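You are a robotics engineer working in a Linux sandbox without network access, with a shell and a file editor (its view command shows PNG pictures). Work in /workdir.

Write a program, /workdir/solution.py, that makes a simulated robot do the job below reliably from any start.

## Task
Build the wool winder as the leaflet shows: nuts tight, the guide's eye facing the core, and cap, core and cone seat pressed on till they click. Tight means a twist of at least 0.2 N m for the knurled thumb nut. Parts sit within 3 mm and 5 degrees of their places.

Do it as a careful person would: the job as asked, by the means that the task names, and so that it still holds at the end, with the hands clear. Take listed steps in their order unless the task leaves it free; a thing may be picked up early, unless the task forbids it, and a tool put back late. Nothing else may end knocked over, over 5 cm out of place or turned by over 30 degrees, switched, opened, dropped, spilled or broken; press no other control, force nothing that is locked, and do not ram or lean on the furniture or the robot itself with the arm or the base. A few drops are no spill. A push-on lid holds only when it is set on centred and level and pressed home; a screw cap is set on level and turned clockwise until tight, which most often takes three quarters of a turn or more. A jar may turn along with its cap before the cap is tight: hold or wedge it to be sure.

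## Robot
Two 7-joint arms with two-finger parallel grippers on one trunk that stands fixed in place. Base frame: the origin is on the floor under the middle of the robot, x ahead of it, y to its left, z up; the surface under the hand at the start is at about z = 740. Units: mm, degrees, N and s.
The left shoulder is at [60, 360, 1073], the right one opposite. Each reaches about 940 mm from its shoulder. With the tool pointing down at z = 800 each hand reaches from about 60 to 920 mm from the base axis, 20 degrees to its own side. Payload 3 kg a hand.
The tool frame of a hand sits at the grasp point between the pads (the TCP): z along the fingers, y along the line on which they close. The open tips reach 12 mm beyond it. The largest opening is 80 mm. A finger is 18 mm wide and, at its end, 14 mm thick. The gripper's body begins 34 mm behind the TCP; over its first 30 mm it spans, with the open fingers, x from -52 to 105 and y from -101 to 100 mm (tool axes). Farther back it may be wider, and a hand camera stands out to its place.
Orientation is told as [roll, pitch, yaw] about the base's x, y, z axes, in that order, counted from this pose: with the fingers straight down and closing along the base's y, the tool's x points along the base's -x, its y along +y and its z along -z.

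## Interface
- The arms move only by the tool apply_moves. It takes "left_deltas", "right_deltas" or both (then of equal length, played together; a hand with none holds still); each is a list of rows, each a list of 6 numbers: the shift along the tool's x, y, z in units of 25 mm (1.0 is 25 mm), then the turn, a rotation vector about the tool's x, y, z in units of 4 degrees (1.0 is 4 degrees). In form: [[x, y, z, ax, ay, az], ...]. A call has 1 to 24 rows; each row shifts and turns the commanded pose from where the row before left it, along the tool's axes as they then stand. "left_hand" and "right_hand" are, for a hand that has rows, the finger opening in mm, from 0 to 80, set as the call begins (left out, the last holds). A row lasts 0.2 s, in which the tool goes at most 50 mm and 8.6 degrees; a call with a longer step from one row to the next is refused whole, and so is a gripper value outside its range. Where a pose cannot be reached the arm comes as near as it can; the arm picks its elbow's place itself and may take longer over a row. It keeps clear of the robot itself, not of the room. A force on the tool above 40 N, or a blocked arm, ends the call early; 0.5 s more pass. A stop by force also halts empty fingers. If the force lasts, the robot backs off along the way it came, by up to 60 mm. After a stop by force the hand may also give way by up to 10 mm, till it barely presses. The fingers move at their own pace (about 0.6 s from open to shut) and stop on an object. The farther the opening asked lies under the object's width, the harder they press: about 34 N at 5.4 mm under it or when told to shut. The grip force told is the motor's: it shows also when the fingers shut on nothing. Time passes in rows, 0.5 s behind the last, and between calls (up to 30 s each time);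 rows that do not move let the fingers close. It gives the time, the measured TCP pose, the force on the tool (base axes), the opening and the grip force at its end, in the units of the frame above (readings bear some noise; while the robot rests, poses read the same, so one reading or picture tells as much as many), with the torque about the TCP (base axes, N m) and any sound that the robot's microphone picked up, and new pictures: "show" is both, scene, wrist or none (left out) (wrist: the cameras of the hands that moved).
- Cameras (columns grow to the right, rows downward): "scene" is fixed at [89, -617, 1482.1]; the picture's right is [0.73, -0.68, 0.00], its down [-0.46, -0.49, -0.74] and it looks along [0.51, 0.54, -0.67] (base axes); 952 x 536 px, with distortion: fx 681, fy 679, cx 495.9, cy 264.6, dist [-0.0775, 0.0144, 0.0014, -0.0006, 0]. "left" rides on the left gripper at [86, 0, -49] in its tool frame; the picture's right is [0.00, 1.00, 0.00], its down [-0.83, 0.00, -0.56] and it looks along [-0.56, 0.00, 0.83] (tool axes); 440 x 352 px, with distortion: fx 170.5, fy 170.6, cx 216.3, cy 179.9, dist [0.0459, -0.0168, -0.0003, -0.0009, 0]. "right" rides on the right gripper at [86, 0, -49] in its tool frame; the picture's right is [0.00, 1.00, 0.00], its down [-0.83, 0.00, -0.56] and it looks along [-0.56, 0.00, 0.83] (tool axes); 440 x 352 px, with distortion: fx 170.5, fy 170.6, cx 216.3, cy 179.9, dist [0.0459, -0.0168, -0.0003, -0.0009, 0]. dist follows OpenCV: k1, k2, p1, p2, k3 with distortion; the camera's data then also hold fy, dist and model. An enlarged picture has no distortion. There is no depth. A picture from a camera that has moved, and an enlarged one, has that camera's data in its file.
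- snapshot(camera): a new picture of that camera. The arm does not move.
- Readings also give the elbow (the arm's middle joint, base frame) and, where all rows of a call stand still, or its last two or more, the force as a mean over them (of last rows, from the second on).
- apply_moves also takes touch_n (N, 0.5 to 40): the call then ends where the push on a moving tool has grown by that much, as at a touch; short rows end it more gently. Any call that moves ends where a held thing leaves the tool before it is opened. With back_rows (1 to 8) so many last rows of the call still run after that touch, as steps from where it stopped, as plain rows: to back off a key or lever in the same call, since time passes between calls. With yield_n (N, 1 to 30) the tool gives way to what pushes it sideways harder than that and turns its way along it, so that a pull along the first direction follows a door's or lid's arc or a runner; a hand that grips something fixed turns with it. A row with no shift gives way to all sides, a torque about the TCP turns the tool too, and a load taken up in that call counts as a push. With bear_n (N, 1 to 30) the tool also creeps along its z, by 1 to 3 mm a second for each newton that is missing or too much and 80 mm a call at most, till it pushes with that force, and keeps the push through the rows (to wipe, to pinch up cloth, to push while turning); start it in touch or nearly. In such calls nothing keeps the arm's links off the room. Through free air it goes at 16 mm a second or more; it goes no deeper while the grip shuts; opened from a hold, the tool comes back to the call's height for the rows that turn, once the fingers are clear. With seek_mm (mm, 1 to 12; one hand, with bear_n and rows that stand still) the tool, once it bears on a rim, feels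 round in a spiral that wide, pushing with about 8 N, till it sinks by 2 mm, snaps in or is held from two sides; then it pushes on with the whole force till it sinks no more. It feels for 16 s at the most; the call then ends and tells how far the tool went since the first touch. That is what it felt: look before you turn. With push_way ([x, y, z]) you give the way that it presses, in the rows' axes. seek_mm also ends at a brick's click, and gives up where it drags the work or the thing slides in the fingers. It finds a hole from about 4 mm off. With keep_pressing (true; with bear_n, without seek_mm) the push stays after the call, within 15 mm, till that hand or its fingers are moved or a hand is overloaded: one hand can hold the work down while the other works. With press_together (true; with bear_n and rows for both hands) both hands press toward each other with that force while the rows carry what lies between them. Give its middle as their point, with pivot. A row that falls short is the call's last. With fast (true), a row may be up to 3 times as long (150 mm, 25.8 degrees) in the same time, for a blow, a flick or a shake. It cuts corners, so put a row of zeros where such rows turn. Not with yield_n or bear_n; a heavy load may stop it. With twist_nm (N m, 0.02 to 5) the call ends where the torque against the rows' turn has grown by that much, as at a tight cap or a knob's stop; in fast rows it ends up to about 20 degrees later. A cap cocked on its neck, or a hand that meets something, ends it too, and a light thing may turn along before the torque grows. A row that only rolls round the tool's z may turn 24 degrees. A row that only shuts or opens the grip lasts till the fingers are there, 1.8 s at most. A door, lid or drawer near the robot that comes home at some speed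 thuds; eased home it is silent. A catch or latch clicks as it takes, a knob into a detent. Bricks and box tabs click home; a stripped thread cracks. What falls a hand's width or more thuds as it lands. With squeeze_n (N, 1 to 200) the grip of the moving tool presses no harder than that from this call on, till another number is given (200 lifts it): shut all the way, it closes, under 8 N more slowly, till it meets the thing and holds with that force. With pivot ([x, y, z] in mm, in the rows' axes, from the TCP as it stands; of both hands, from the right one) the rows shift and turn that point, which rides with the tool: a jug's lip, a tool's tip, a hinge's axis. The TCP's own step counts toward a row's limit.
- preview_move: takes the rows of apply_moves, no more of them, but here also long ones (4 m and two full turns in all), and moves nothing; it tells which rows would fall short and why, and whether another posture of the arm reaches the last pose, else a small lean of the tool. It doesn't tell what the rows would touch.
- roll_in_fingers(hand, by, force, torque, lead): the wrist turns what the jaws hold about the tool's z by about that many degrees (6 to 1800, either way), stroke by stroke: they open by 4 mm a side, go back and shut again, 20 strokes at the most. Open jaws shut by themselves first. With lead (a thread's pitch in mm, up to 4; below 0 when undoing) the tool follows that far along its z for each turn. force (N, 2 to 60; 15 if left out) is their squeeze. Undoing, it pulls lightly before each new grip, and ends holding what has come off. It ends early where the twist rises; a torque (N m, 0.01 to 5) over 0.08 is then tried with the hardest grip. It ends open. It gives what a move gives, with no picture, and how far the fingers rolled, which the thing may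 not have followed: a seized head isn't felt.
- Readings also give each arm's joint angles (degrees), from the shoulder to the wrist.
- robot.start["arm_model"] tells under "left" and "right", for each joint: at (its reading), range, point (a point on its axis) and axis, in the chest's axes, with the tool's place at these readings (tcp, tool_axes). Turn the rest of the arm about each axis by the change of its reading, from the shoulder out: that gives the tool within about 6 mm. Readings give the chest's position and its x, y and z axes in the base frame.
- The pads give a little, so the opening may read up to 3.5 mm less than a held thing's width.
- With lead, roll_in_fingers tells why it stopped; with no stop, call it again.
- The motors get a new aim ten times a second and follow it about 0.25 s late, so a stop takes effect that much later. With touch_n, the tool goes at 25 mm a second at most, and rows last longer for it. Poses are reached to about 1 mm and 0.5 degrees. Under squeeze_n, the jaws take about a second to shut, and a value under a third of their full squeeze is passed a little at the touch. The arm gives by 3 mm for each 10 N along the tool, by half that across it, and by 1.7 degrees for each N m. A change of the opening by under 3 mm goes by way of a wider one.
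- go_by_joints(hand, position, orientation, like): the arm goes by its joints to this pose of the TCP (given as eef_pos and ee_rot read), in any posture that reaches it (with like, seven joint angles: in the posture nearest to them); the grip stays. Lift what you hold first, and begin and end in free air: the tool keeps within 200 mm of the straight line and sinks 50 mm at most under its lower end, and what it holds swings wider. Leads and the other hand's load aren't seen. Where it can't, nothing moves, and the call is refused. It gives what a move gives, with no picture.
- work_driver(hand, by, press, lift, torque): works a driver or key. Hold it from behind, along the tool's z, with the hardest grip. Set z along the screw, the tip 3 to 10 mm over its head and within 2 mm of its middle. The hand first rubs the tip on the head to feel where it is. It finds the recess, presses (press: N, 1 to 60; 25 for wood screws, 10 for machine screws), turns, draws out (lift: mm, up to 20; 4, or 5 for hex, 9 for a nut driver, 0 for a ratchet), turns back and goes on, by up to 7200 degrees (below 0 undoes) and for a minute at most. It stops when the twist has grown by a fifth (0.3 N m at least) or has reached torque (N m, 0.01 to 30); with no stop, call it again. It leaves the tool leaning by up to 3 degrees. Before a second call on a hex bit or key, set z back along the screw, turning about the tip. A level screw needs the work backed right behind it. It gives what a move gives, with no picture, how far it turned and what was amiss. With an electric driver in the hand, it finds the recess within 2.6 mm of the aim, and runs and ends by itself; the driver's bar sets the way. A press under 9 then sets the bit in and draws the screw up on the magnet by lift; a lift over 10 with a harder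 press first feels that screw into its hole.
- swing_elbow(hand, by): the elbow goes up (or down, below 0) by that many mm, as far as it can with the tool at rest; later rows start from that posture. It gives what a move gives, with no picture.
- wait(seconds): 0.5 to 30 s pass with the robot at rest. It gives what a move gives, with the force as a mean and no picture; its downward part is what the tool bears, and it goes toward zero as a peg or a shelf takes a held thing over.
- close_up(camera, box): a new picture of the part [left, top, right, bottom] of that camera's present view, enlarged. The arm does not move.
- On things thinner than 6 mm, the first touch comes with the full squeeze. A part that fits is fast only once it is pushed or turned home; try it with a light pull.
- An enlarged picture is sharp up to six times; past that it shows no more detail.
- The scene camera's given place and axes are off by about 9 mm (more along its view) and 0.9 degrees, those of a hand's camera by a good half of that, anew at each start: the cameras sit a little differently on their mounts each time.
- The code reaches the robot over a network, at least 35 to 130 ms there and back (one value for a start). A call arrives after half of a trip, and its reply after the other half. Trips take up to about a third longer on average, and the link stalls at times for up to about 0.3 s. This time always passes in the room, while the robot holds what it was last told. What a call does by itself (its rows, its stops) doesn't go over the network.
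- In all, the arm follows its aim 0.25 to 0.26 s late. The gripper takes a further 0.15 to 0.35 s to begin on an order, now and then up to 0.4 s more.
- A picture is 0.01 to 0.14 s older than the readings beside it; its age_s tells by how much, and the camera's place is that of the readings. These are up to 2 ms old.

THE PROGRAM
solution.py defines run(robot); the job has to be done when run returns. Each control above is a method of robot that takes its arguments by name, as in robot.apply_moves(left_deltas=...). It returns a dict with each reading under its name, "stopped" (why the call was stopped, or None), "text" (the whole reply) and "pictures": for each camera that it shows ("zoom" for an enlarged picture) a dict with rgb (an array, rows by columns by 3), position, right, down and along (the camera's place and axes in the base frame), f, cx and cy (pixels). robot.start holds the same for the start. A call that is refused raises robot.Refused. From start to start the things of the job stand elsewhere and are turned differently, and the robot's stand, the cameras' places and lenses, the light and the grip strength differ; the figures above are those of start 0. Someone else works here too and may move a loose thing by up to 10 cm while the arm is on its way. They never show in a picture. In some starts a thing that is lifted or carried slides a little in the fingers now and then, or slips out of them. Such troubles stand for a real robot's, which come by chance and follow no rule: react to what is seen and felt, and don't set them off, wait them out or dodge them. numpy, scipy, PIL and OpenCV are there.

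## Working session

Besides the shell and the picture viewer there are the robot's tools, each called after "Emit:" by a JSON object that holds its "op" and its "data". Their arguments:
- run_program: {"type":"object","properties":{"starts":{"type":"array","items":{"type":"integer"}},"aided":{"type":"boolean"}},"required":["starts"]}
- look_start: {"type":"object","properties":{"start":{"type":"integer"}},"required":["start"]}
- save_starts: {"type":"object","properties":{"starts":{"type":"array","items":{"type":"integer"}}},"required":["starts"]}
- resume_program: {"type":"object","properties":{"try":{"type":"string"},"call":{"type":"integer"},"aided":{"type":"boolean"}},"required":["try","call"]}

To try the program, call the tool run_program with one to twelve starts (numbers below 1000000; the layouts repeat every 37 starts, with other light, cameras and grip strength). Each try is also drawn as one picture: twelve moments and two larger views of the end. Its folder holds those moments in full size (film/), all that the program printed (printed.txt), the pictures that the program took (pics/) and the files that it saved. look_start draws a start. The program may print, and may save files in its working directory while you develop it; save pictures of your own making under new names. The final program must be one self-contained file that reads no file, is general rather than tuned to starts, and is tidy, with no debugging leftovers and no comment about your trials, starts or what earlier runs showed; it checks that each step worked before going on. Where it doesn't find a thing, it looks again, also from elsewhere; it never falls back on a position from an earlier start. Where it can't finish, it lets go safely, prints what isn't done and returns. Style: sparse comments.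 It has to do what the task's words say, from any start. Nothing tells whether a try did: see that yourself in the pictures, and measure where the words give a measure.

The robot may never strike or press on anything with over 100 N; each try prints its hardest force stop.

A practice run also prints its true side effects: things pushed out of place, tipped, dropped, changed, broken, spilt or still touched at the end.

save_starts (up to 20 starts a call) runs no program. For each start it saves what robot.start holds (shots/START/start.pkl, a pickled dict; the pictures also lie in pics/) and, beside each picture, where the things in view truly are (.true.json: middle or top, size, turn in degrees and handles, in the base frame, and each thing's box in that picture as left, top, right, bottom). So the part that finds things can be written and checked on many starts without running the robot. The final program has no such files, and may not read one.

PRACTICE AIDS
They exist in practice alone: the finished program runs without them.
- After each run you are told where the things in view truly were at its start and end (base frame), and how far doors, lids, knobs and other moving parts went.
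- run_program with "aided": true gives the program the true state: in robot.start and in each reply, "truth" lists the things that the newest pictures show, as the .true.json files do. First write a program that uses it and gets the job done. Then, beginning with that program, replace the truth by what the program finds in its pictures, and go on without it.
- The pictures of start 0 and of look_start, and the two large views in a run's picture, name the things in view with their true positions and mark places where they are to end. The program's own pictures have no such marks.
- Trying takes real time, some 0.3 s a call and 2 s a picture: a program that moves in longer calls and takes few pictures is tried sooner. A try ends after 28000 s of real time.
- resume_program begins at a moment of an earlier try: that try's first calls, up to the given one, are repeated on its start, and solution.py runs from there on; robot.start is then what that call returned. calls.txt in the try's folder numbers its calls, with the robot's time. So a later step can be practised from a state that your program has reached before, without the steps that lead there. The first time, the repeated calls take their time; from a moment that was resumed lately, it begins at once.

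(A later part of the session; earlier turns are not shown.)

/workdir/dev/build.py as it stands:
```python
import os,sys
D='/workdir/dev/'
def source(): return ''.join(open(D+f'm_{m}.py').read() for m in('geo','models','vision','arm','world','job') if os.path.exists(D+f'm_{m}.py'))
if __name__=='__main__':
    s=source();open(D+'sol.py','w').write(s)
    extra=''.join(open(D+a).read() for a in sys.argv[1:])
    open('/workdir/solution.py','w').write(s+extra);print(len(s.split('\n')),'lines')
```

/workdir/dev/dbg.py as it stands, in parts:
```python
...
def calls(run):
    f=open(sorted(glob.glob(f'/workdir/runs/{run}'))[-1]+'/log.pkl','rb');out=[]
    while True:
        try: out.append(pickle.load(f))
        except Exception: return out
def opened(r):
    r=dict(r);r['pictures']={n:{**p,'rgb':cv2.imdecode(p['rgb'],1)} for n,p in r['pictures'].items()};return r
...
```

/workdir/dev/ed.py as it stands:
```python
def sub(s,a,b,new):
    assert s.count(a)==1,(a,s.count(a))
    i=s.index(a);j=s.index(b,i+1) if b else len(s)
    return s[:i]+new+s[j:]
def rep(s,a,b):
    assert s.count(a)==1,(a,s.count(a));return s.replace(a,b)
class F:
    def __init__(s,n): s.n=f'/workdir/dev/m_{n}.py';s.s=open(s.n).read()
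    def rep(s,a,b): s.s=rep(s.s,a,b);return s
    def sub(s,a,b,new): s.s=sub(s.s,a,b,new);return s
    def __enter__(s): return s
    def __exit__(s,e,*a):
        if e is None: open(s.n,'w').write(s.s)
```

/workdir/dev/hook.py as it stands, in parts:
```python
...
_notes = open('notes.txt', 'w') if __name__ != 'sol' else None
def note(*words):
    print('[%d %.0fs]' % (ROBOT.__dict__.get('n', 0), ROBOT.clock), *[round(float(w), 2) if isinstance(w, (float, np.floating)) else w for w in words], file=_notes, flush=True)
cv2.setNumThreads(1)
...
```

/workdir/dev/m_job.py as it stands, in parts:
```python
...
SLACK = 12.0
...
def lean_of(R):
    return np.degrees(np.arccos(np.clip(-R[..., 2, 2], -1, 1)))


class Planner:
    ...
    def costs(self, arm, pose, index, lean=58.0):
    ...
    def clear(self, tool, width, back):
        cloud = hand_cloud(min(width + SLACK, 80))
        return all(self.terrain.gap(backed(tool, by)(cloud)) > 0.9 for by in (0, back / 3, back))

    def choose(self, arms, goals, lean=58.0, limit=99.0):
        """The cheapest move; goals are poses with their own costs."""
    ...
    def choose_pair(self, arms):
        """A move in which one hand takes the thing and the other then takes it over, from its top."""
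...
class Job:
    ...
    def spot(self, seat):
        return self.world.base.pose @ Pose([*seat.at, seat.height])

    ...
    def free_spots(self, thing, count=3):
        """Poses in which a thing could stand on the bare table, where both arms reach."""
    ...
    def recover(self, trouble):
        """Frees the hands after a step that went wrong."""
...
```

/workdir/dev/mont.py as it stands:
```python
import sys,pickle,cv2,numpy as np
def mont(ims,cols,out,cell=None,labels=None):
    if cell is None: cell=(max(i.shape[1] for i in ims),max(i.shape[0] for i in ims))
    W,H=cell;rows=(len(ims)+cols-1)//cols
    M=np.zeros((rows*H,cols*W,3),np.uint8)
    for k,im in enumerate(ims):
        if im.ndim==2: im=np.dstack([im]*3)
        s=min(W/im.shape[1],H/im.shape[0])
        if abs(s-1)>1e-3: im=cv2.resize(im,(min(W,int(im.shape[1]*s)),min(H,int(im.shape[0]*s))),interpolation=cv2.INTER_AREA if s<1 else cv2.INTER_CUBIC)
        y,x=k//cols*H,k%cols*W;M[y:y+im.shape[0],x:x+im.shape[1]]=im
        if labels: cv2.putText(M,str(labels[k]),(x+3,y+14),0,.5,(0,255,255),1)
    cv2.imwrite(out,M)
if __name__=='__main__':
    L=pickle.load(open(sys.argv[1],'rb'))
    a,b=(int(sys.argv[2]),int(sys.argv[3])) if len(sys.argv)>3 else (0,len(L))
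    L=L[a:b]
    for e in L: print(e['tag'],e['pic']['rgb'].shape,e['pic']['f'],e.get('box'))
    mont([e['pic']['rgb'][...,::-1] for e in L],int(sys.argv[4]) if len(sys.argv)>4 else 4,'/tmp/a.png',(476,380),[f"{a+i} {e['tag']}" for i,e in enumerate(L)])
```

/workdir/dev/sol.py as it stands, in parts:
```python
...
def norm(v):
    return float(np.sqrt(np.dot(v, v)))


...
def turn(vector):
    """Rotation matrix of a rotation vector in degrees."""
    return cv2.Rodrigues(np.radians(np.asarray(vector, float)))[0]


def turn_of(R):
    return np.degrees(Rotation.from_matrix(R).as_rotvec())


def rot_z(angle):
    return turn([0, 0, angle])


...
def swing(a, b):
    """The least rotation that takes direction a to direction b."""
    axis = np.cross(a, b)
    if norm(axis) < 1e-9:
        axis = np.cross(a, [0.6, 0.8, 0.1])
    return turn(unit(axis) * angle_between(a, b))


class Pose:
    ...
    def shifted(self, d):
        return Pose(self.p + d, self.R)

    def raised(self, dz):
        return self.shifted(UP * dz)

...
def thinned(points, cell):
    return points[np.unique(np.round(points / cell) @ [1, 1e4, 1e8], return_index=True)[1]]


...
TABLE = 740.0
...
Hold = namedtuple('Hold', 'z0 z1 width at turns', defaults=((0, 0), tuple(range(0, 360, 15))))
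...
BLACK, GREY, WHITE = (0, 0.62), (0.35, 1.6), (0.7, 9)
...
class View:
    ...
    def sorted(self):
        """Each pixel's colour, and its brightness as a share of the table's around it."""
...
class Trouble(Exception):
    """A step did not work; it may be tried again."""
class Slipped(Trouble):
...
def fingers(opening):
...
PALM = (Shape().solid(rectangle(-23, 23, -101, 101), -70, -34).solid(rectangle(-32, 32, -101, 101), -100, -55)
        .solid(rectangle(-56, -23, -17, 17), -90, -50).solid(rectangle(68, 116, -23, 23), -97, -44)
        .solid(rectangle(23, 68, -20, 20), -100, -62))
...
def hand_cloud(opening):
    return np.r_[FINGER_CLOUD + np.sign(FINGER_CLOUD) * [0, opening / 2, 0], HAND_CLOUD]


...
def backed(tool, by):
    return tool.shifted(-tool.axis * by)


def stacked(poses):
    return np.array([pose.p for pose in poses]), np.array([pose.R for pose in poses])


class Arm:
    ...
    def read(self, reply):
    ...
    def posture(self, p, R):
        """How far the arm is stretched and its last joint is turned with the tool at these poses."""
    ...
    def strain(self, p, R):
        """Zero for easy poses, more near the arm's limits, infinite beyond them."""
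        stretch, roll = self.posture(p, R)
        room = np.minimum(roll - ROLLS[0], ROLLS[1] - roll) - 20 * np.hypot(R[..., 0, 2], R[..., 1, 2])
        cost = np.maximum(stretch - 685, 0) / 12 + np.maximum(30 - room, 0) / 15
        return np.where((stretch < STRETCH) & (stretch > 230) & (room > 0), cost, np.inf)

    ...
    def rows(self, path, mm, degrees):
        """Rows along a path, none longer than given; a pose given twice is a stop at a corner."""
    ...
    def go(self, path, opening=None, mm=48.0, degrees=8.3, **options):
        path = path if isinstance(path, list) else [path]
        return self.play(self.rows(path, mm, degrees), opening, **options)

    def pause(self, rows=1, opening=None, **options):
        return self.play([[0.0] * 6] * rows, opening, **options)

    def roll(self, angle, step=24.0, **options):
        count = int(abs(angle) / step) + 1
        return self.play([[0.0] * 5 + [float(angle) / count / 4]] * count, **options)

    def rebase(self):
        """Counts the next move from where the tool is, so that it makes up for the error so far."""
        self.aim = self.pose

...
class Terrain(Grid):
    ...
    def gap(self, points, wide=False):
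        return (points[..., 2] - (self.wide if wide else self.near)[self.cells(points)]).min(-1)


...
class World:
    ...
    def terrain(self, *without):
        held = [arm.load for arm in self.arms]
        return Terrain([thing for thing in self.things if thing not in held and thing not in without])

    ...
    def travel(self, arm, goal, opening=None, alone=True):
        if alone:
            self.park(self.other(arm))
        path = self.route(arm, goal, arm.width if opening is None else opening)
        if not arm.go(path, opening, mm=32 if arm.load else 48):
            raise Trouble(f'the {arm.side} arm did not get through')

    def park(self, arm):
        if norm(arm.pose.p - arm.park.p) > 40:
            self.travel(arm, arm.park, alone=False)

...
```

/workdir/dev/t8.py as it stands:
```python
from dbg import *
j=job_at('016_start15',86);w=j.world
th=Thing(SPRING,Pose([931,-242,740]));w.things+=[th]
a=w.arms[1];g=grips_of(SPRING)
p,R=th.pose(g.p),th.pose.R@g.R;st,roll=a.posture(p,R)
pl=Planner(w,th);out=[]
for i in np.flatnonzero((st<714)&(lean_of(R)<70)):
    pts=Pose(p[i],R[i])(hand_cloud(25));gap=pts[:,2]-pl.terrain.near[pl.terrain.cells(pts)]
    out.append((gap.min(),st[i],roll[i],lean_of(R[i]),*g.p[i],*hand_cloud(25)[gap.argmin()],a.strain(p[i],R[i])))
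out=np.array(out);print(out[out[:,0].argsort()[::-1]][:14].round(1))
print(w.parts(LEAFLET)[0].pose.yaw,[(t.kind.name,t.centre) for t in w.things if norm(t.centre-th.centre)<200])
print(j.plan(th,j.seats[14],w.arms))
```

View /tmp/a.png

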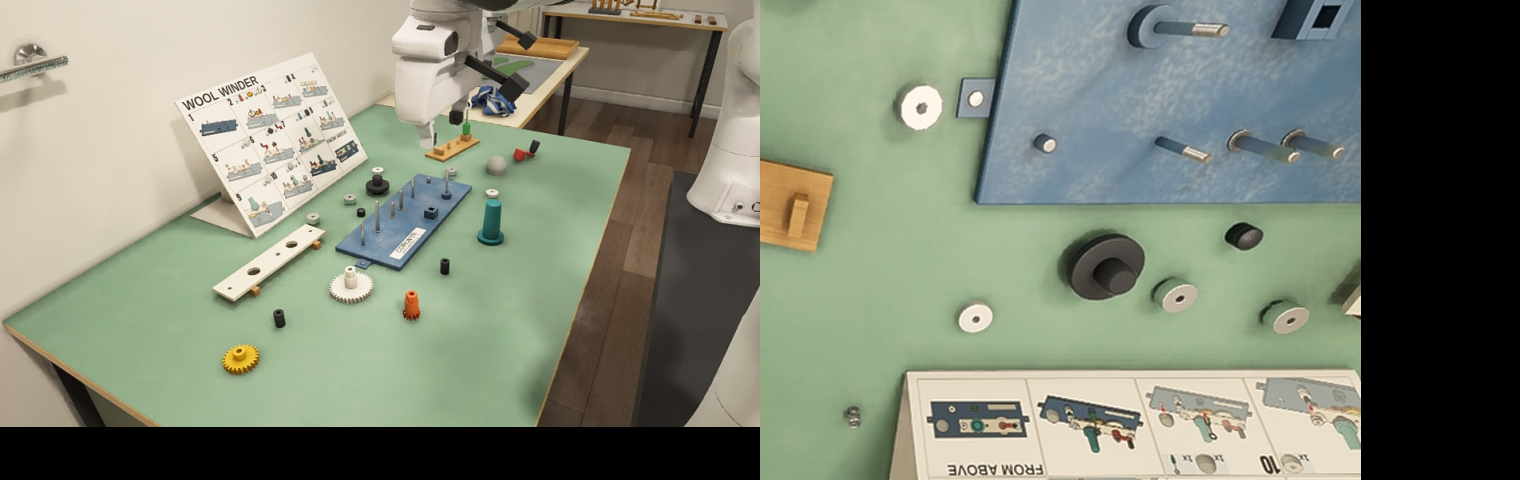

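```bash
cd /workdir/dev; python -c "
from dbg import *
fs=sorted(glob.glob('../runs/016_start3/film/*'));L=calls('016_start3')
mont([cv2.imread(f) for f in fs[-2:]]+[opened(L[47][2])['pictures']['zoom']['rgb'][...,::-1]],3,'/tmp/a.png',(560,380))
for i in (50,51,52,53): r=L[i][2];print(i,r['left_eef_pos'],r['right_eef_pos'],r['left_contact_force'],r['right_contact_force'],r['left_gripper_width'],r['right_gripper_width'],r['left_elbow'],r['right_elbow'])"
```

```text
50 [432.6, 105.4, 893.9] [431.7, 98.1, 894.1] [-0.8, 0.7, -0.6] [0.4, -0.9, 0.6] 18.0 17.1 [261.3, 415.4, 1323.1] [323.4, -355.5, 1271.1]
51 [434.6, 106.5, 892.6] [428.9, 99.2, 895.7] [5.6, 1.4, 0.1] [-5.9, -0.5, 5.7] 18.0 28.0 [262.7, 416.6, 1322.2] [320.7, -356.0, 1269.9]
52 [428.9, 86.8, 896.3] [423.2, 78.8, 899.7] [0.3, -0.2, -2.3] [-0.2, -0.3, 1.3] 18.0 28.2 [261.5, 404.3, 1324.9] [310.0, -363.7, 1281.5]
53 [433.1, 73.0, 906.8] [427.7, 65.5, 910.8] [-1.2, -3.6, 1.2] [-0.1, 2.5, -1.9] 18.0 28.8 [266.3, 405.9, 1320.5] [287.7, -364.0, 1303.1]
```

View /tmp/a.png

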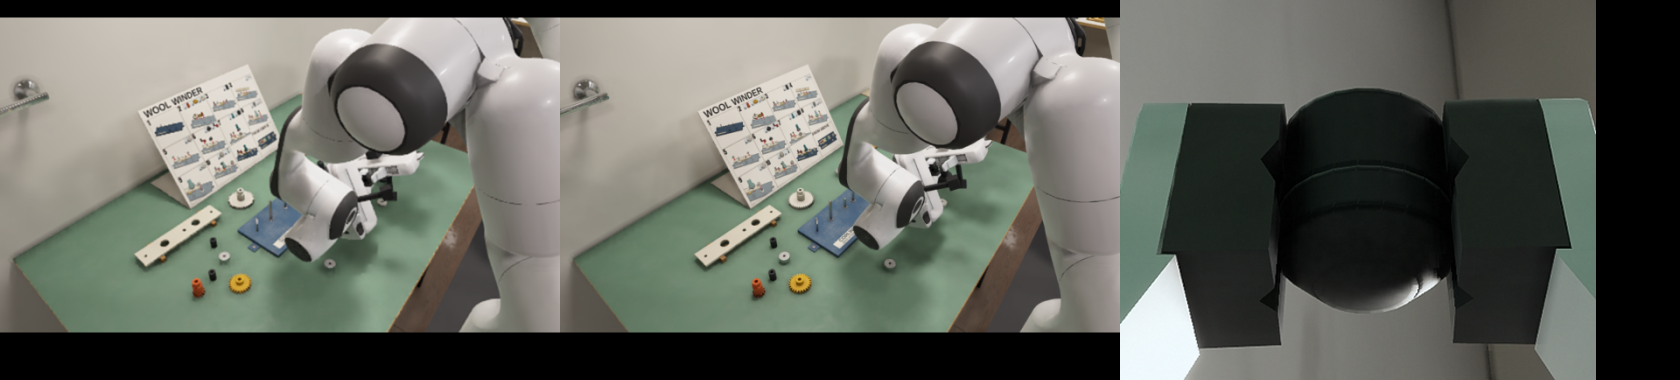

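```bash
cd /workdir/dev; export OMP_NUM_THREADS=1 OPENBLAS_NUM_THREADS=1; python - <<'E'
from ed import F
with F('arm') as f:
    f.rep('''class Slipped(Trouble):
    pass
''','''class Slipped(Trouble):
    pass


class Blocked(Trouble):
    pass
''')
    f.rep("def strain(self, p, R):","def strain(self, p, R, give=0.0):")
    f.rep("(stretch > 230) & (room > 0)","(stretch > 230) & (room > -give)")
    f.sub('        """Poses from a to b, turning round the upright','    def rows(','''        """Poses from a to b, rolling the way that the last joint allows."""
        lean = turn_of(swing(a.axis, b.axis))
        spin = Pose(R=(turn(lean) @ a.R).T @ b.R).yaw
        options = []
        for angle in (spin, spin - np.copysign(360, spin)):
            count = int(max(norm(b.p - a.p) / 8, np.hypot(angle, norm(lean)) / 2.5)) + 2
            poses = [Pose(a.p + t * (b.p - a.p), turn(t * lean) @ a.R @ rot_z(t * angle))
                     for t in np.linspace(0, 1, count)]
            options.append((np.abs(np.diff(self.posture(*stacked(poses))[1])).max() > 90, abs(angle), poses))
        return min(options, key=lambda option: option[:2])[2]

''')
    f.rep("self.aim, self.held_width, self.first_joints = self.pose, 0.0, self.joints","self.aim, self.held_width = self.pose, 0.0")
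    f.rep('''    def would_reach(''','''    def unwind(self):
        """Goes by the joints to the parking place, with the elbow straight up."""
        like = [18.0 * self.sign, -25.0, 0.0, 148.0, 0.0, 57.0, 18.0 * self.sign]
        self.read(self.robot.go_by_joints(hand=self.side, position=self.park.p.tolist(), orientation=[0.0] * 3, like=like))
        self.rebase()

    def would_reach(''')
with F('world') as f:
    f.rep("raise Trouble(f'the {arm.side} arm did not get through')","raise Blocked(f'the {arm.side} arm did not get through')")
    f.rep('''            self.travel(arm, arm.park, alone=False)
''','''            self.travel(arm, arm.park, alone=False)
            if max(abs(arm.joints[2]), abs(arm.joints[4])) > 70 and not arm.load:
                note('unwind', arm.side, arm.joints)
                arm.unwind()
                note('  ->', arm.joints, arm.pose.p, arm.stopped)
''')
    f.rep("if fit < 0.5 * kind.clarity:","if fit < 0.38 * kind.clarity:")
    f.rep("self.kind, self.pose, self.seat = kind, pose, None","self.kind, self.pose, self.seat, self.taken_from = kind, pose, None, None")
with F('models') as f:
    f.rep("[Hold(0, 18, 50)], tone=GREY)","[Hold(0, 18, 50)], tone=GREY, clarity=0.8)")
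with F('job') as f:
    f.rep("def costs(self, arm, pose, index, lean=58.0):","def costs(self, arm, pose, index, lean=58.0, give=0.0):")
    f.rep("(lean_of(R) / 18) ** 2 + arm.strain(p, R), np.inf)","(lean_of(R) / 18) ** 2 + arm.strain(p, R, give), np.inf)")
    f.rep("def choose(self, arms, goals, lean=58.0, limit=99.0):","def choose(self, arms, goals, lean=58.0, limit=99.0, give=0.0):")
    f.rep("taking = [self.costs(arm, start, slice(None)) for arm in arms]","taking = [self.costs(arm, start, slice(None), give=give) for arm in arms]")
    f.rep('''                    cloud = first(thinned(hand_cloud(width), 5))
                    cloud = cloud[np.linalg.norm(cloud - self.thing.kind.middle, axis=1) < 130]
''','''                    cloud = first(np.r_[fingers(width).cloud(4), fingers(width).corners, PALM.cloud(20)])
''').rep("min() > 2.2 for body","min() > 2.8 for body")
    f.rep("return planner.choose(arms, self.free_spots(thing)) or planner.choose_pair(arms)",
     "spots = self.free_spots(thing)\n        return planner.choose(arms, spots) or planner.choose(arms, spots, give=45.0) or planner.choose_pair(arms)")
    f.rep("self.clear(tool.raised(1), arm.held_width, 40)","self.clear(tool.raised(6), arm.held_width, 40)")
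    f.rep('''        if not options:
            raise Trouble(f'there is no place for the {self.thing.kind.name}')
        return min(options, key=lambda option: option[0])[1]
''','''        return min(options, key=lambda option: option[0])[1] if options else self.thing.taken_from
''').rep('"""The cheapest goal for a thing that is held already."""','"""The cheapest goal for a thing that is held already, or else the place that it came from."""')
    f.rep("        thing.views = []\n        self.close_on","        thing.views, thing.taken_from = [], thing.pose\n        self.close_on")
    f.sub("        arm.pause(opening=0, squeeze_n=200)\n        arm.roll(40","    def recover(",'''        tight = self.tighten(arm, span)
        arm.pause(opening=width + SLACK)
        arm.go(backed(arm.pose, 42), mm=20)
        if not tight:
            raise Trouble('the nut is not tight yet')
        thing.pose, seat.done = self.spot(seat), True

    @staticmethod
    def tighten(arm, span):
        """Turns with the hardest grip till the fingers slide; tells whether the twist was then enough."""
        arm.pause(opening=0, squeeze_n=200)
        arm.roll(40, 1.5, twist_nm=0.5)
        for _ in range(int((min(span, 110) - 40) / 5)):
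            note('  torque', arm.pose.yaw, arm.force, arm.torque, arm.stopped)
            if arm.torque[2] > TIGHT:
                return True
            arm.roll(5, 1.3)
        return False

''')
    f.rep("PATIENCE = 6\n","TIGHT = 0.23\nPATIENCE = 8\n")
    f.rep('''            if not arm.load and self.world.terrain().gap(arm.pose(hand_cloud(arm.width)), True) < 20:
                arm.go(backed(arm.pose, 45), mm=15)
''','''            if not arm.load and self.world.terrain().gap(arm.pose(hand_cloud(arm.width)), True) < 20:
                arm.go(backed(arm.pose, 45), mm=15)
        if isinstance(trouble, Blocked):
            for arm in self.world.arms:
                arm.go(Pose([min(arm.pose.p[0], 640), arm.pose.p[1], max(arm.pose.p[2], TABLE + 270)], arm.pose.R))
                arm.unwind()
''')
E
grep -n "arm.go(Pose(\[min" m_job.py; python build.py hook.py; python t8.py | tail -1
```

```text
565:                arm.go(Pose([min(arm.pose.p[0], 640), arm.pose.p[1], max(arm.pose.p[2], TABLE + 270)], arm.pose.R))
2019 lines
Move(arm=<sol.Arm object at 0x7f19306a1bd0>, grip=<sol.Pose object at 0x7f191a30a930>, width=np.int64(13), goal=<sol.Pose object at 0x7f191a32a2d0>, seat=None, then=None)
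```

```bash
cd /workdir/dev; python - <<'E'
from ed import F
with F('job') as f:
    f.rep("                arm.go(Pose([min(arm.pose.p[0], 640), arm.pose.p[1], max(arm.pose.p[2], TABLE + 270)], arm.pose.R))\n",
'''                high = arm.pose.raised(max(TABLE + 270 - arm.pose.p[2], 0))
                arm.go([high, high.shifted((min(640 - high.p[0], 0), 0, 0))], mm=30)
''')
with F('world') as f: pass
s=open('hook.py').read()
s=s.replace("*[round(float(w), 2) if isinstance(w, (float, np.floating)) else w for w in words]","*map(_fmt, words)").replace("def note(*words):",'''def _fmt(w):
    if isinstance(w, (float, np.floating)): return round(float(w), 2)
    if isinstance(w, (tuple, list)): return '(' + ' '.join(str(_fmt(x)) for x in w) + ')'
    return w
def note(*words):''')
open('hook.py','w').write(s)
E
cat > rep.py <<'E'
"brief report of runs: troubles, weak scores, jumps of things, final errors"
from dbg import *
import re,os
for d in sorted(glob.glob(f'/workdir/runs/{sys.argv[1]}*')):
    run=os.path.basename(d);N=open(d+'/notes.txt').read().split('\n');L=calls(run)
    print('==',run,open(d+'/printed.txt').read().strip().replace('\n',' | ')[-300:])
    for l in N:
        t=l.split()
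        if len(t)<3:continue
        k=t[2];show=k in('TROUBLE','search','set','unwind','Traceback') or l.startswith('  File') and 'in run' not in l or not l.startswith(('[',' '))
        f=[float(x) for x in re.findall(r'-?\d+\.\d*',l)]
        if k=='verify':show=f[0]<0.48
        if k=='load':show=max(f[:2])<0.42 or max(map(abs,f[2:5]))>2.5 or max(map(abs,f[5:8]))>2.5
        if k=='examine':show=max(f[:-3])<0.5 or max(map(abs,f[-3:]))>4
        if k=='study':show=max(f[:-6])<0.55
        if k=='shut':show=max(map(abs,f[1:4]))>3
        if k=='sought':show=f[0]>7 or f[0]<-2
        if k=='socket':show=f[1]<0.6
        if k=='grasp':show=float(l.split('lean')[1].split()[0])>26
        if show:print('  ',l[:int(os.environ.get('W',170))])
    print('   seeks',sum(' sought ' in l for l in N),'torque reads',[round(float(re.findall(r'-?\d+\.\d*',l)[6]),2) for l in N if ' torque ' in l and 'stroke' not in l],'heard',[(i,x[7:]) for i,(n,k,r) in enumerate(L) for x in r['text'].split('\n') if x.startswith('heard')])
E
python build.py hook.py
```

```text
2020 lines
```

Emit:
{"op": "run_program", "data": {"starts": [0,3,12,14], "aided": true}}

```text
start 0: the program ran to its end; ended at 875 s after 538 calls; force stops 1, the hardest at 40 N; side effects: none; picture: runs/017_start0/film.png
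truly, at the start (base frame, mm): large white gear middle [430.0, 245.0, 762.0], turned -146.0 degrees; yellow gear middle [503.0, 477.0, 751.0], turned -173.0 degrees; small orange gear middle [550.0, 392.0, 762.0], turned 109.0 degrees; black spacer middle [791.0, 124.0, 752.0], turned 10.0 degrees; black spacer middle [890.0, 301.0, 752.0], turned 110.0 degrees; gear cover middle [706.0, 398.0, 757.0], turned -85.0 degrees; red crank middle [758.0, -74.0, 764.0], turned 139.0 degrees; black platter middle [901.0, -265.0, 760.0], turned 169.0 degrees; yarn guide middle [757.0, -300.0, 807.0], turned 0.0 degrees; white tension disc middle [653.0, -179.0, 744.0], turned 98.0 degrees; white tension disc middle [492.0, -204.0, 744.0], turned 118.0 degrees; tension spring middle [845.0, -305.0, 749.0], turned 80.0 degrees; black axle cap middle [681.0, -277.0, 748.0], turned 93.0 degrees; teal core middle [526.0, -337.0, 781.0], turned -83.0 degrees; knurled thumb nut middle [760.0, 74.0, 748.0], turned -101.0 degrees; knurled thumb nut middle [579.0, 310.0, 748.0], turned 135.0 degrees
truly, at the end (base frame, mm): large white gear middle [622.0, 151.0, 776.0], turned -149.0 degrees; yellow gear middle [622.0, 90.0, 765.0], turned 143.0 degrees; small orange gear middle [622.0, 54.0, 776.0], turned 89.0 degrees; black spacer middle [622.0, 206.0, 764.0], turned 54.0 degrees; black spacer middle [621.0, 0.0, 764.0], turned 37.0 degrees; gear cover middle [622.0, 102.0, 780.0], turned -90.0 degrees; red crank middle [621.0, 171.0, 815.0], turned -89.0 degrees; black platter middle [622.0, 54.0, 806.0], turned -151.0 degrees; yarn guide middle [552.0, 54.0, 811.0], turned 90.0 degrees; white tension disc middle [557.0, -35.0, 768.0], turned 113.0 degrees; white tension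 disc middle [557.0, -35.0, 777.0], turned 133.0 degrees; tension spring middle [557.0, -36.0, 791.0], turned 109.0 degrees; black axle cap middle [622.0, 151.0, 819.0], turned 124.0 degrees; teal core middle [622.0, 54.0, 848.0], turned -53.0 degrees; knurled thumb nut middle [622.0, 0.0, 791.0], turned -149.0 degrees; knurled thumb nut middle [557.0, -35.0, 808.0], turned 61.0 degrees
cpu 49 s, clock 875 s

start 3: the program ran to its end; ended at 881 s after 515 calls; force stops 0; side effects: none; picture: runs/017_start3/film.png
truly, at the start (base frame, mm): large white gear middle [744.0, 240.0, 762.0], turned 151.0 degrees; yellow gear middle [546.0, 447.0, 751.0], turned -30.0 degrees; small orange gear middle [603.0, 521.0, 762.0], turned 108.0 degrees; black spacer middle [680.0, 405.0, 752.0], turned -13.0 degrees; black spacer middle [608.0, 474.0, 752.0], turned -73.0 degrees; gear cover middle [767.0, 439.0, 757.0], turned -92.0 degrees; red crank middle [613.0, -21.0, 773.0], turned -144.0 degrees; black platter middle [469.0, -110.0, 760.0], turned 140.0 degrees; yarn guide middle [761.0, -176.0, 807.0], turned -2.0 degrees; white tension disc middle [545.0, -100.0, 744.0], turned 67.0 degrees; white tension disc middle [419.0, -6.0, 744.0], turned 141.0 degrees; tension spring middle [721.0, 15.0, 749.0], turned 134.0 degrees; black axle cap middle [617.0, -83.0, 748.0], turned 5.0 degrees; teal core middle [450.0, 65.0, 781.0], turned -66.0 degrees; knurled thumb nut middle [414.0, 279.0, 748.0], turned 30.0 degrees; knurled thumb nut middle [626.0, 419.0, 748.0], turned -29.0 degrees
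truly, at the end (base frame, mm): large white gear middle [622.0, 250.0, 776.0], turned 150.0 degrees; yellow gear middle [622.0, 190.0, 765.0], turned -53.0 degrees; small orange gear middle [622.0, 154.0, 776.0], turned 64.0 degrees; black spacer middle [622.0, 305.0, 764.0], turned -27.0 degrees; black spacer middle [622.0, 100.0, 764.0], turned -104.0 degrees; gear cover middle [622.0, 203.0, 780.0], turned -90.0 degrees; red crank middle [623.0, 271.0, 815.0], turned -93.0 degrees; black platter middle [623.0, 154.0, 806.0], turned 124.0 degrees; yarn guide middle [552.0, 154.0, 811.0], turned 90.0 degrees; white tension disc middle [556.0, 65.0, 777.0], turned 82.0 degrees; white tension disc middle [558.0, 65.0, 768.0], turned 153.0 degrees; tension spring middle [557.0, 66.0, 791.0], turned 134.0 degrees; black axle cap middle [622.0, 250.0, 820.0], turned 35.0 degrees; teal core middle [623.0, 154.0, 848.0], turned -51.0 degrees; knurled thumb nut middle [557.0, 65.0, 808.0], turned 3.0 degrees; knurled thumb nut middle [622.0, 100.0, 791.0], turned -89.0 degrees
cpu 50 s, clock 881 s

start 12: the program ran to its end; ended at 861 s after 477 calls; force stops 0; side effects: none; picture: runs/017_start12/film.png
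truly, at the start (base frame, mm): large white gear middle [458.0, 522.0, 762.0], turned 55.0 degrees; yellow gear middle [612.0, 589.0, 751.0], turned 33.0 degrees; small orange gear middle [532.0, 319.0, 762.0], turned 154.0 degrees; black spacer middle [478.0, 63.0, 752.0], turned -114.0 degrees; black spacer middle [471.0, 200.0, 752.0], turned -175.0 degrees; gear cover middle [760.0, 333.0, 757.0], turned -91.0 degrees; red crank middle [408.0, -51.0, 764.0], turned 46.0 degrees; black platter middle [609.0, -204.0, 760.0], turned -37.0 degrees; yarn guide middle [740.0, -308.0, 807.0], turned 3.0 degrees; white tension disc middle [545.0, -386.0, 744.0], turned -62.0 degrees; white tension disc middle [772.0, 22.0, 744.0], turned 40.0 degrees; tension spring middle [711.0, -207.0, 757.0], turned -33.0 degrees; black axle cap middle [747.0, 74.0, 748.0], turned 82.0 degrees; teal core middle [938.0, -230.0, 781.0], turned 87.0 degrees; knurled thumb nut middle [379.0, 200.0, 748.0], turned -174.0 degrees; knurled thumb nut middle [710.0, 169.0, 748.0], turned -18.0 degrees
truly, at the end (base frame, mm): large white gear middle [622.0, 150.0, 776.0], turned 15.0 degrees; yellow gear middle [622.0, 90.0, 765.0], turned -15.0 degrees; small orange gear middle [622.0, 54.0, 776.0], turned 135.0 degrees; black spacer middle [622.0, 205.0, 764.0], turned -99.0 degrees; black spacer middle [622.0, 0.0, 764.0], turned 169.0 degrees; gear cover middle [622.0, 103.0, 780.0], turned -90.0 degrees; red crank middle [607.0, 165.0, 815.0], turned -45.0 degrees; black platter middle [622.0, 54.0, 806.0], turned -45.0 degrees; yarn guide middle [740.0, -308.0, 807.0], turned 3.0 degrees; white tension disc middle [557.0, -35.0, 777.0], turned -17.0 degrees; white tension disc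 middle [556.0, -35.0, 768.0], turned -2.0 degrees; tension spring middle [486.0, -36.0, 747.0], turned 91.0 degrees; black axle cap middle [622.0, 151.0, 819.0], turned 82.0 degrees; teal core middle [622.0, 54.0, 848.0], turned 102.0 degrees; knurled thumb nut middle [622.0, 205.0, 791.0], turned 174.0 degrees; knurled thumb nut middle [807.0, 112.0, 748.0], turned 55.0 degrees
Not done: tension spring, thumb nut, cone seat, yarn guide
cpu 68 s, clock 861 s

start 14: the program ran to its end; ended at 1045 s after 652 calls; force stops 2, the hardest at 40 N; side effects: none; picture: runs/017_start14/film.png
truly, at the start (base frame, mm): large white gear middle [936.0, 287.0, 762.0], turned 98.0 degrees; yellow gear middle [471.0, 344.0, 751.0], turned -85.0 degrees; small orange gear middle [651.0, 364.0, 762.0], turned -145.0 degrees; black spacer middle [489.0, 178.0, 752.0], turned 98.0 degrees; black spacer middle [888.0, 391.0, 752.0], turned -131.0 degrees; gear cover middle [795.0, 262.0, 757.0], turned -90.0 degrees; red crank middle [770.0, -232.0, 764.0], turned 123.0 degrees; black platter middle [525.0, -86.0, 760.0], turned 103.0 degrees; yarn guide middle [846.0, -373.0, 807.0], turned 0.0 degrees; white tension disc middle [776.0, -425.0, 744.0], turned 16.0 degrees; white tension disc middle [524.0, -224.0, 744.0], turned -50.0 degrees; tension spring middle [826.0, -138.0, 749.0], turned -165.0 degrees; black axle cap middle [692.0, -248.0, 748.0], turned -155.0 degrees; teal core middle [685.0, -321.0, 781.0], turned 88.0 degrees; knurled thumb nut middle [716.0, 282.0, 748.0], turned 47.0 degrees; knurled thumb nut middle [775.0, -62.0, 748.0], turned 38.0 degrees
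truly, at the end (base frame, mm): large white gear middle [672.0, 101.0, 776.0], turned 90.0 degrees; yellow gear middle [672.0, 40.0, 765.0], turned -114.0 degrees; small orange gear middle [672.0, 4.0, 776.0], turned -175.0 degrees; black spacer middle [672.0, 155.0, 764.0], turned 112.0 degrees; black spacer middle [672.0, -49.0, 764.0], turned -131.0 degrees; gear cover middle [672.0, 53.0, 780.0], turned -90.0 degrees; red crank middle [672.0, 121.0, 815.0], turned -92.0 degrees; black platter middle [672.0, 4.0, 806.0], turned 125.0 degrees; yarn guide middle [602.0, 4.0, 811.0], turned 90.0 degrees; white tension disc middle [607.0, -85.0, 777.0], turned 46.0 degrees; white tension disc middle [607.0, -84.0, 768.0], turned -50.0 degrees; tension spring middle [606.0, -86.0, 791.0], turned -150.0 degrees; black axle cap middle [672.0, 101.0, 819.0], turned -141.0 degrees; teal core middle [672.0, 4.0, 848.0], turned 118.0 degrees; knurled thumb nut middle [607.0, -85.0, 808.0], turned -8.0 degrees; knurled thumb nut middle [672.0, -50.0, 791.0], turned 10.0 degrees
cpu 62 s, clock 1045 s
```

```bash
cd /workdir/dev; python rep.py 017
```

```text
== 017_start0 cpu 49 s, clock 875 s
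   [117 206s]   verify yellow gear 0.47 [0.29 0.07 0.05] turn -0.03
   [259 463s]   verify white gear 0.44 [ 1.53 -0.63 -0.13] turn 0.04
   [335 571s]   sought -2.42 force [ 0.5 -0.2  0. ] off [0.06 0.41] clock: 571.1
   [341 580s] TROUBLE that is no tension disc ((left [582.2 310.1 795.6] None) (right [ 431.1 -480.3 1031. ] None))
   [356 608s] search tension spring 0
   [378 638s]   load (0.39 0.34) [-0.17 -0.16 -0.29] [ 0.02  1.39 -0.  ]
   [383 644s]   verify tension spring 0.44 [ 0.09 -0.23 -0.36] turn -0.0
   [504 820s] examine cone seat ((cone seat 0.44)) [-0.28  0.89  0.14]
   [531 858s] TROUBLE the right arm did not get through ((left [ 430.   480.  1032.6] None) (right [549.1  60.6 920.4] None))
   [537 871s]   verify yarn guide 0.47 [-1.64 -0.11  0.5 ] turn -2.14
   seeks 6 torque reads [0.36, 0.2, 0.19, 0.11, 0.01, 0.25, 0.23, 0.33] heard [(308, 'snap'), (320, 'snap'), (513, 'snap')]
== 017_start12 Not done: tension spring, thumb nut, cone seat, yarn guide | cpu 68 s, clock 861 s
   [113 199s]   verify yellow gear 0.41 [-0.14 -0.57  0.35] turn -0.31
   [126 219s] TROUBLE the thumb nut left the fingers ((left [642.8 184.5 835.8] stopped in row 9 (left hand): the held thing left the tool; the commanded pose is now the mea
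   [129 222s] examine thumb nut ((thumb nut 0.0) (tension disc 0.01)) [-0.6   0.07  0.  ]
   [139 243s] TROUBLE the thumb nut could not be taken ((left [696.4 -85.5 818.2] None) (right [ 424.8 -480.6 1029.3] None))
   [144 253s]   shut 26.2 error [-1.11 -0.45  4.1 ] force [ 0.9 -0.1 -0.2]
   [206 368s] TROUBLE that is no thumb nut ((left [ 431.   481.4 1031.2] None) (right [ 544.9 -384.7  797.4] None))
   [210 375s] TROUBLE that is no thumb nut ((left [775.4  23.6 798.3] None) (right [ 429.5 -480.7 1029.2] None))
   [210 375s] search thumb nut 0
   [228 405s] unwind right (-137.0 45.9 123.2 148.4 -40.7 66.9 14.6)
   [325 594s]   shut 17.1 error [ 1.02 -3.93  0.47] force [0.1 0.6 0.1]
   [345 618s] grasp right core tcp in part [-3.46 -2.   77.  ] lean 40.0 roll (705.34 -41.44) q7 -56.3
   [354 634s] set down core -0.15 [ 458.66 -200.08  780.85]
   [371 660s] unwind right (103.8 44.3 -125.2 148.6 38.7 66.4 -48.5)
   [390 698s] study ((thumb nut 0.25) (tension disc 0.16)) [ 712.63 -213.38  773.48] [0.69 0.72 0.03]
   [390 698s] TROUBLE the tension disc could not be taken ((left [ 431.5  476.9 1029.1] None) (right [ 713.7 -226.2  823.9] None))
   [409 735s] examine tension spring ((spacer 0.32) (axle cap 0.35) (tension spring 0.47)) [-2.68 -8.32 -0.01]
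   [415 744s]   load (0.45 0.48) [-6.79  0.4  -0.3 ] [ -0.07 -11.51  -0.01]
   [422 752s]   verify tension spring 0.09 [0.87 1.2  0.1 ] turn -0.0
   [424 755s]   verify tension spring 0.22 [-1.23  1.39 -0.04] turn -0.0
   [426 758s]   verify tension spring 0.08 [ 0.63  1.72 -0.18] turn -0.0
   [429 766s]   verify tension spring 0.02 [ 0.13 -0.24  0.16] turn -0.0
   [429 766s] TROUBLE the tension spring is not on its seat ((left [558.4 -32.2 874.4] None) (right [ 427.3 -481.6 1029.8] None))
   [429 766s] search tension spring 0
   [441 795s] TROUBLE the tension spring could not be taken ((left [ 537.4 -309.8  845.6] None) (right [ 432.9 -480.2 1027.9] None))
   [441 795s] search tension spring 0
   [470 848s] TROUBLE the tension spring could not be taken ((left [ 432.6  480.2 1028.7] None) (right [530.4 -63.  828.2] None))
   [470 848s] search tension spring 0
   [477 861s] study ((spacer 0.2) (axle cap 0.22) (tension spring 0.54)) [485.74 -36.33 746.49] [ 1.    0.03 -0.  ]
   [477 861s] TROUBLE the tension spring could not be taken ((left [493.2 -40.2 811.2] None) (right [ 432.8 -480.9 1032.8] None))
   seeks 4 torque reads [0.05, 0.07, 0.21, 0.24, 0.19, 0.18, 0.17, 0.1, 0.03, 0.06, 0.29] heard [(337, 'snap'), (367, 'snap')]
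== 017_start14 cpu 62 s, clock 1045 s
   [35 49s] search white gear 0
   [49 78s] search white gear 1
   [63 90s] search white gear 2
   [77 105s] search white gear 3
   [91 120s] search white gear 4
   [105 134s] TROUBLE no white gear is in sight ((left [ 432.9  477.9 1028.7] None) (right [ 431.6 -479.8 1029.2] None))
   [105 134s] search white gear 0
   [126 158s] grasp left white gear tcp in part [-5.66  5.66 30.  ] lean 32.0 roll (708.95 -184.69) q7 -138.8
   [136 175s] set down white gear 0.8 [ 419.16 -241.75  762.8 ]
   [217 303s]   verify yellow gear 0.4 [-0.37 -0.41  0.04] turn -0.46
   [222 314s]   sought 13.83 force [-0.3  0.8  1.4] off [-1.22  1.84] clock: 314.3
   [239 343s] set down thumb nut -0.61 [ 440.68 -200.83  747.49]
   [252 362s] set down thumb nut -0.6 [500.29 120.25 747.5 ]
   [327 503s]   shut 26.0 error [-3.61  0.51 -1.33] force [0.6 0.1 0. ]
   [391 630s]   shut 27.7 error [-1.4   3.16 -0.18] force [-0.4  0.1 -0.1]
   [454 734s] TROUBLE the fingers met something at the tension disc ((left [ 431.3  478.5 1029.9] None) (right [ 524.3 -223.1  752.3] stopped in row 6 (right hand): the forc
   [465 752s]   sought -2.76 force [-0.6 -0.3 -0.1] off [-0.29 -0.11] clock: 752.1
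   [471 762s] TROUBLE that is no tension disc ((left [718.2 279.4 795.6] None) (right [ 428.7 -478.9 1030.1] None))
   [489 793s] examine tension spring ((spacer 0.17) (axle cap 0.24) (tension spring 0.44)) [-0.02  1.   -0.06]
   [509 825s]   verify tension spring 0.34 [-1.1  -1.15  0.03] turn 0.0
   seeks 11 torque reads [0.23, 0.17, 0.09, -0.05, 0.24, 0.09, 0.06, 0.39, 0.23, 0.19, 0.3] heard [(435, 'snap'), (447, 'snap'), (633, 'snap')]
== 017_start3 cpu 50 s, clock 881 s
   [110 194s]   verify yellow gear 0.39 [0.1  0.06 0.01] turn -0.26
   [258 478s] examine platter ((platter 0.0)) [ 1.04 -0.66  0.  ]
   [268 499s] TROUBLE the platter could not be taken ((left [ 431.   477.3 1030.3] None) (right [ 481.9 -132.4  836.3] None))
   [268 499s] search platter 0
   [298 555s]   shut 17.2 error [-4.27  0.05  1.23] force [ 0.2 -0.2 -0.5]
   [318 583s]   verify platter 0.44 [ 0.22  1.38 -0.26] turn -0.0
   [327 594s] TROUBLE that is no tension disc ((left [408.4 277.9 794.7] None) (right [ 431.4 -480.6 1029. ] None))
   [332 602s]   shut 26.4 error [3.01 0.97 2.02] force [ 0.6 -0.2  1.3]
   [338 616s]   sought -4.18 force [-0.3  0.3  0.6] off [-0.01 -0.84] clock: 615.7
   seeks 6 torque reads [0.31, 0.29, 0.23, 0.32] heard [(310, 'snap'), (322, 'snap'), (495, 'snap')]
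```

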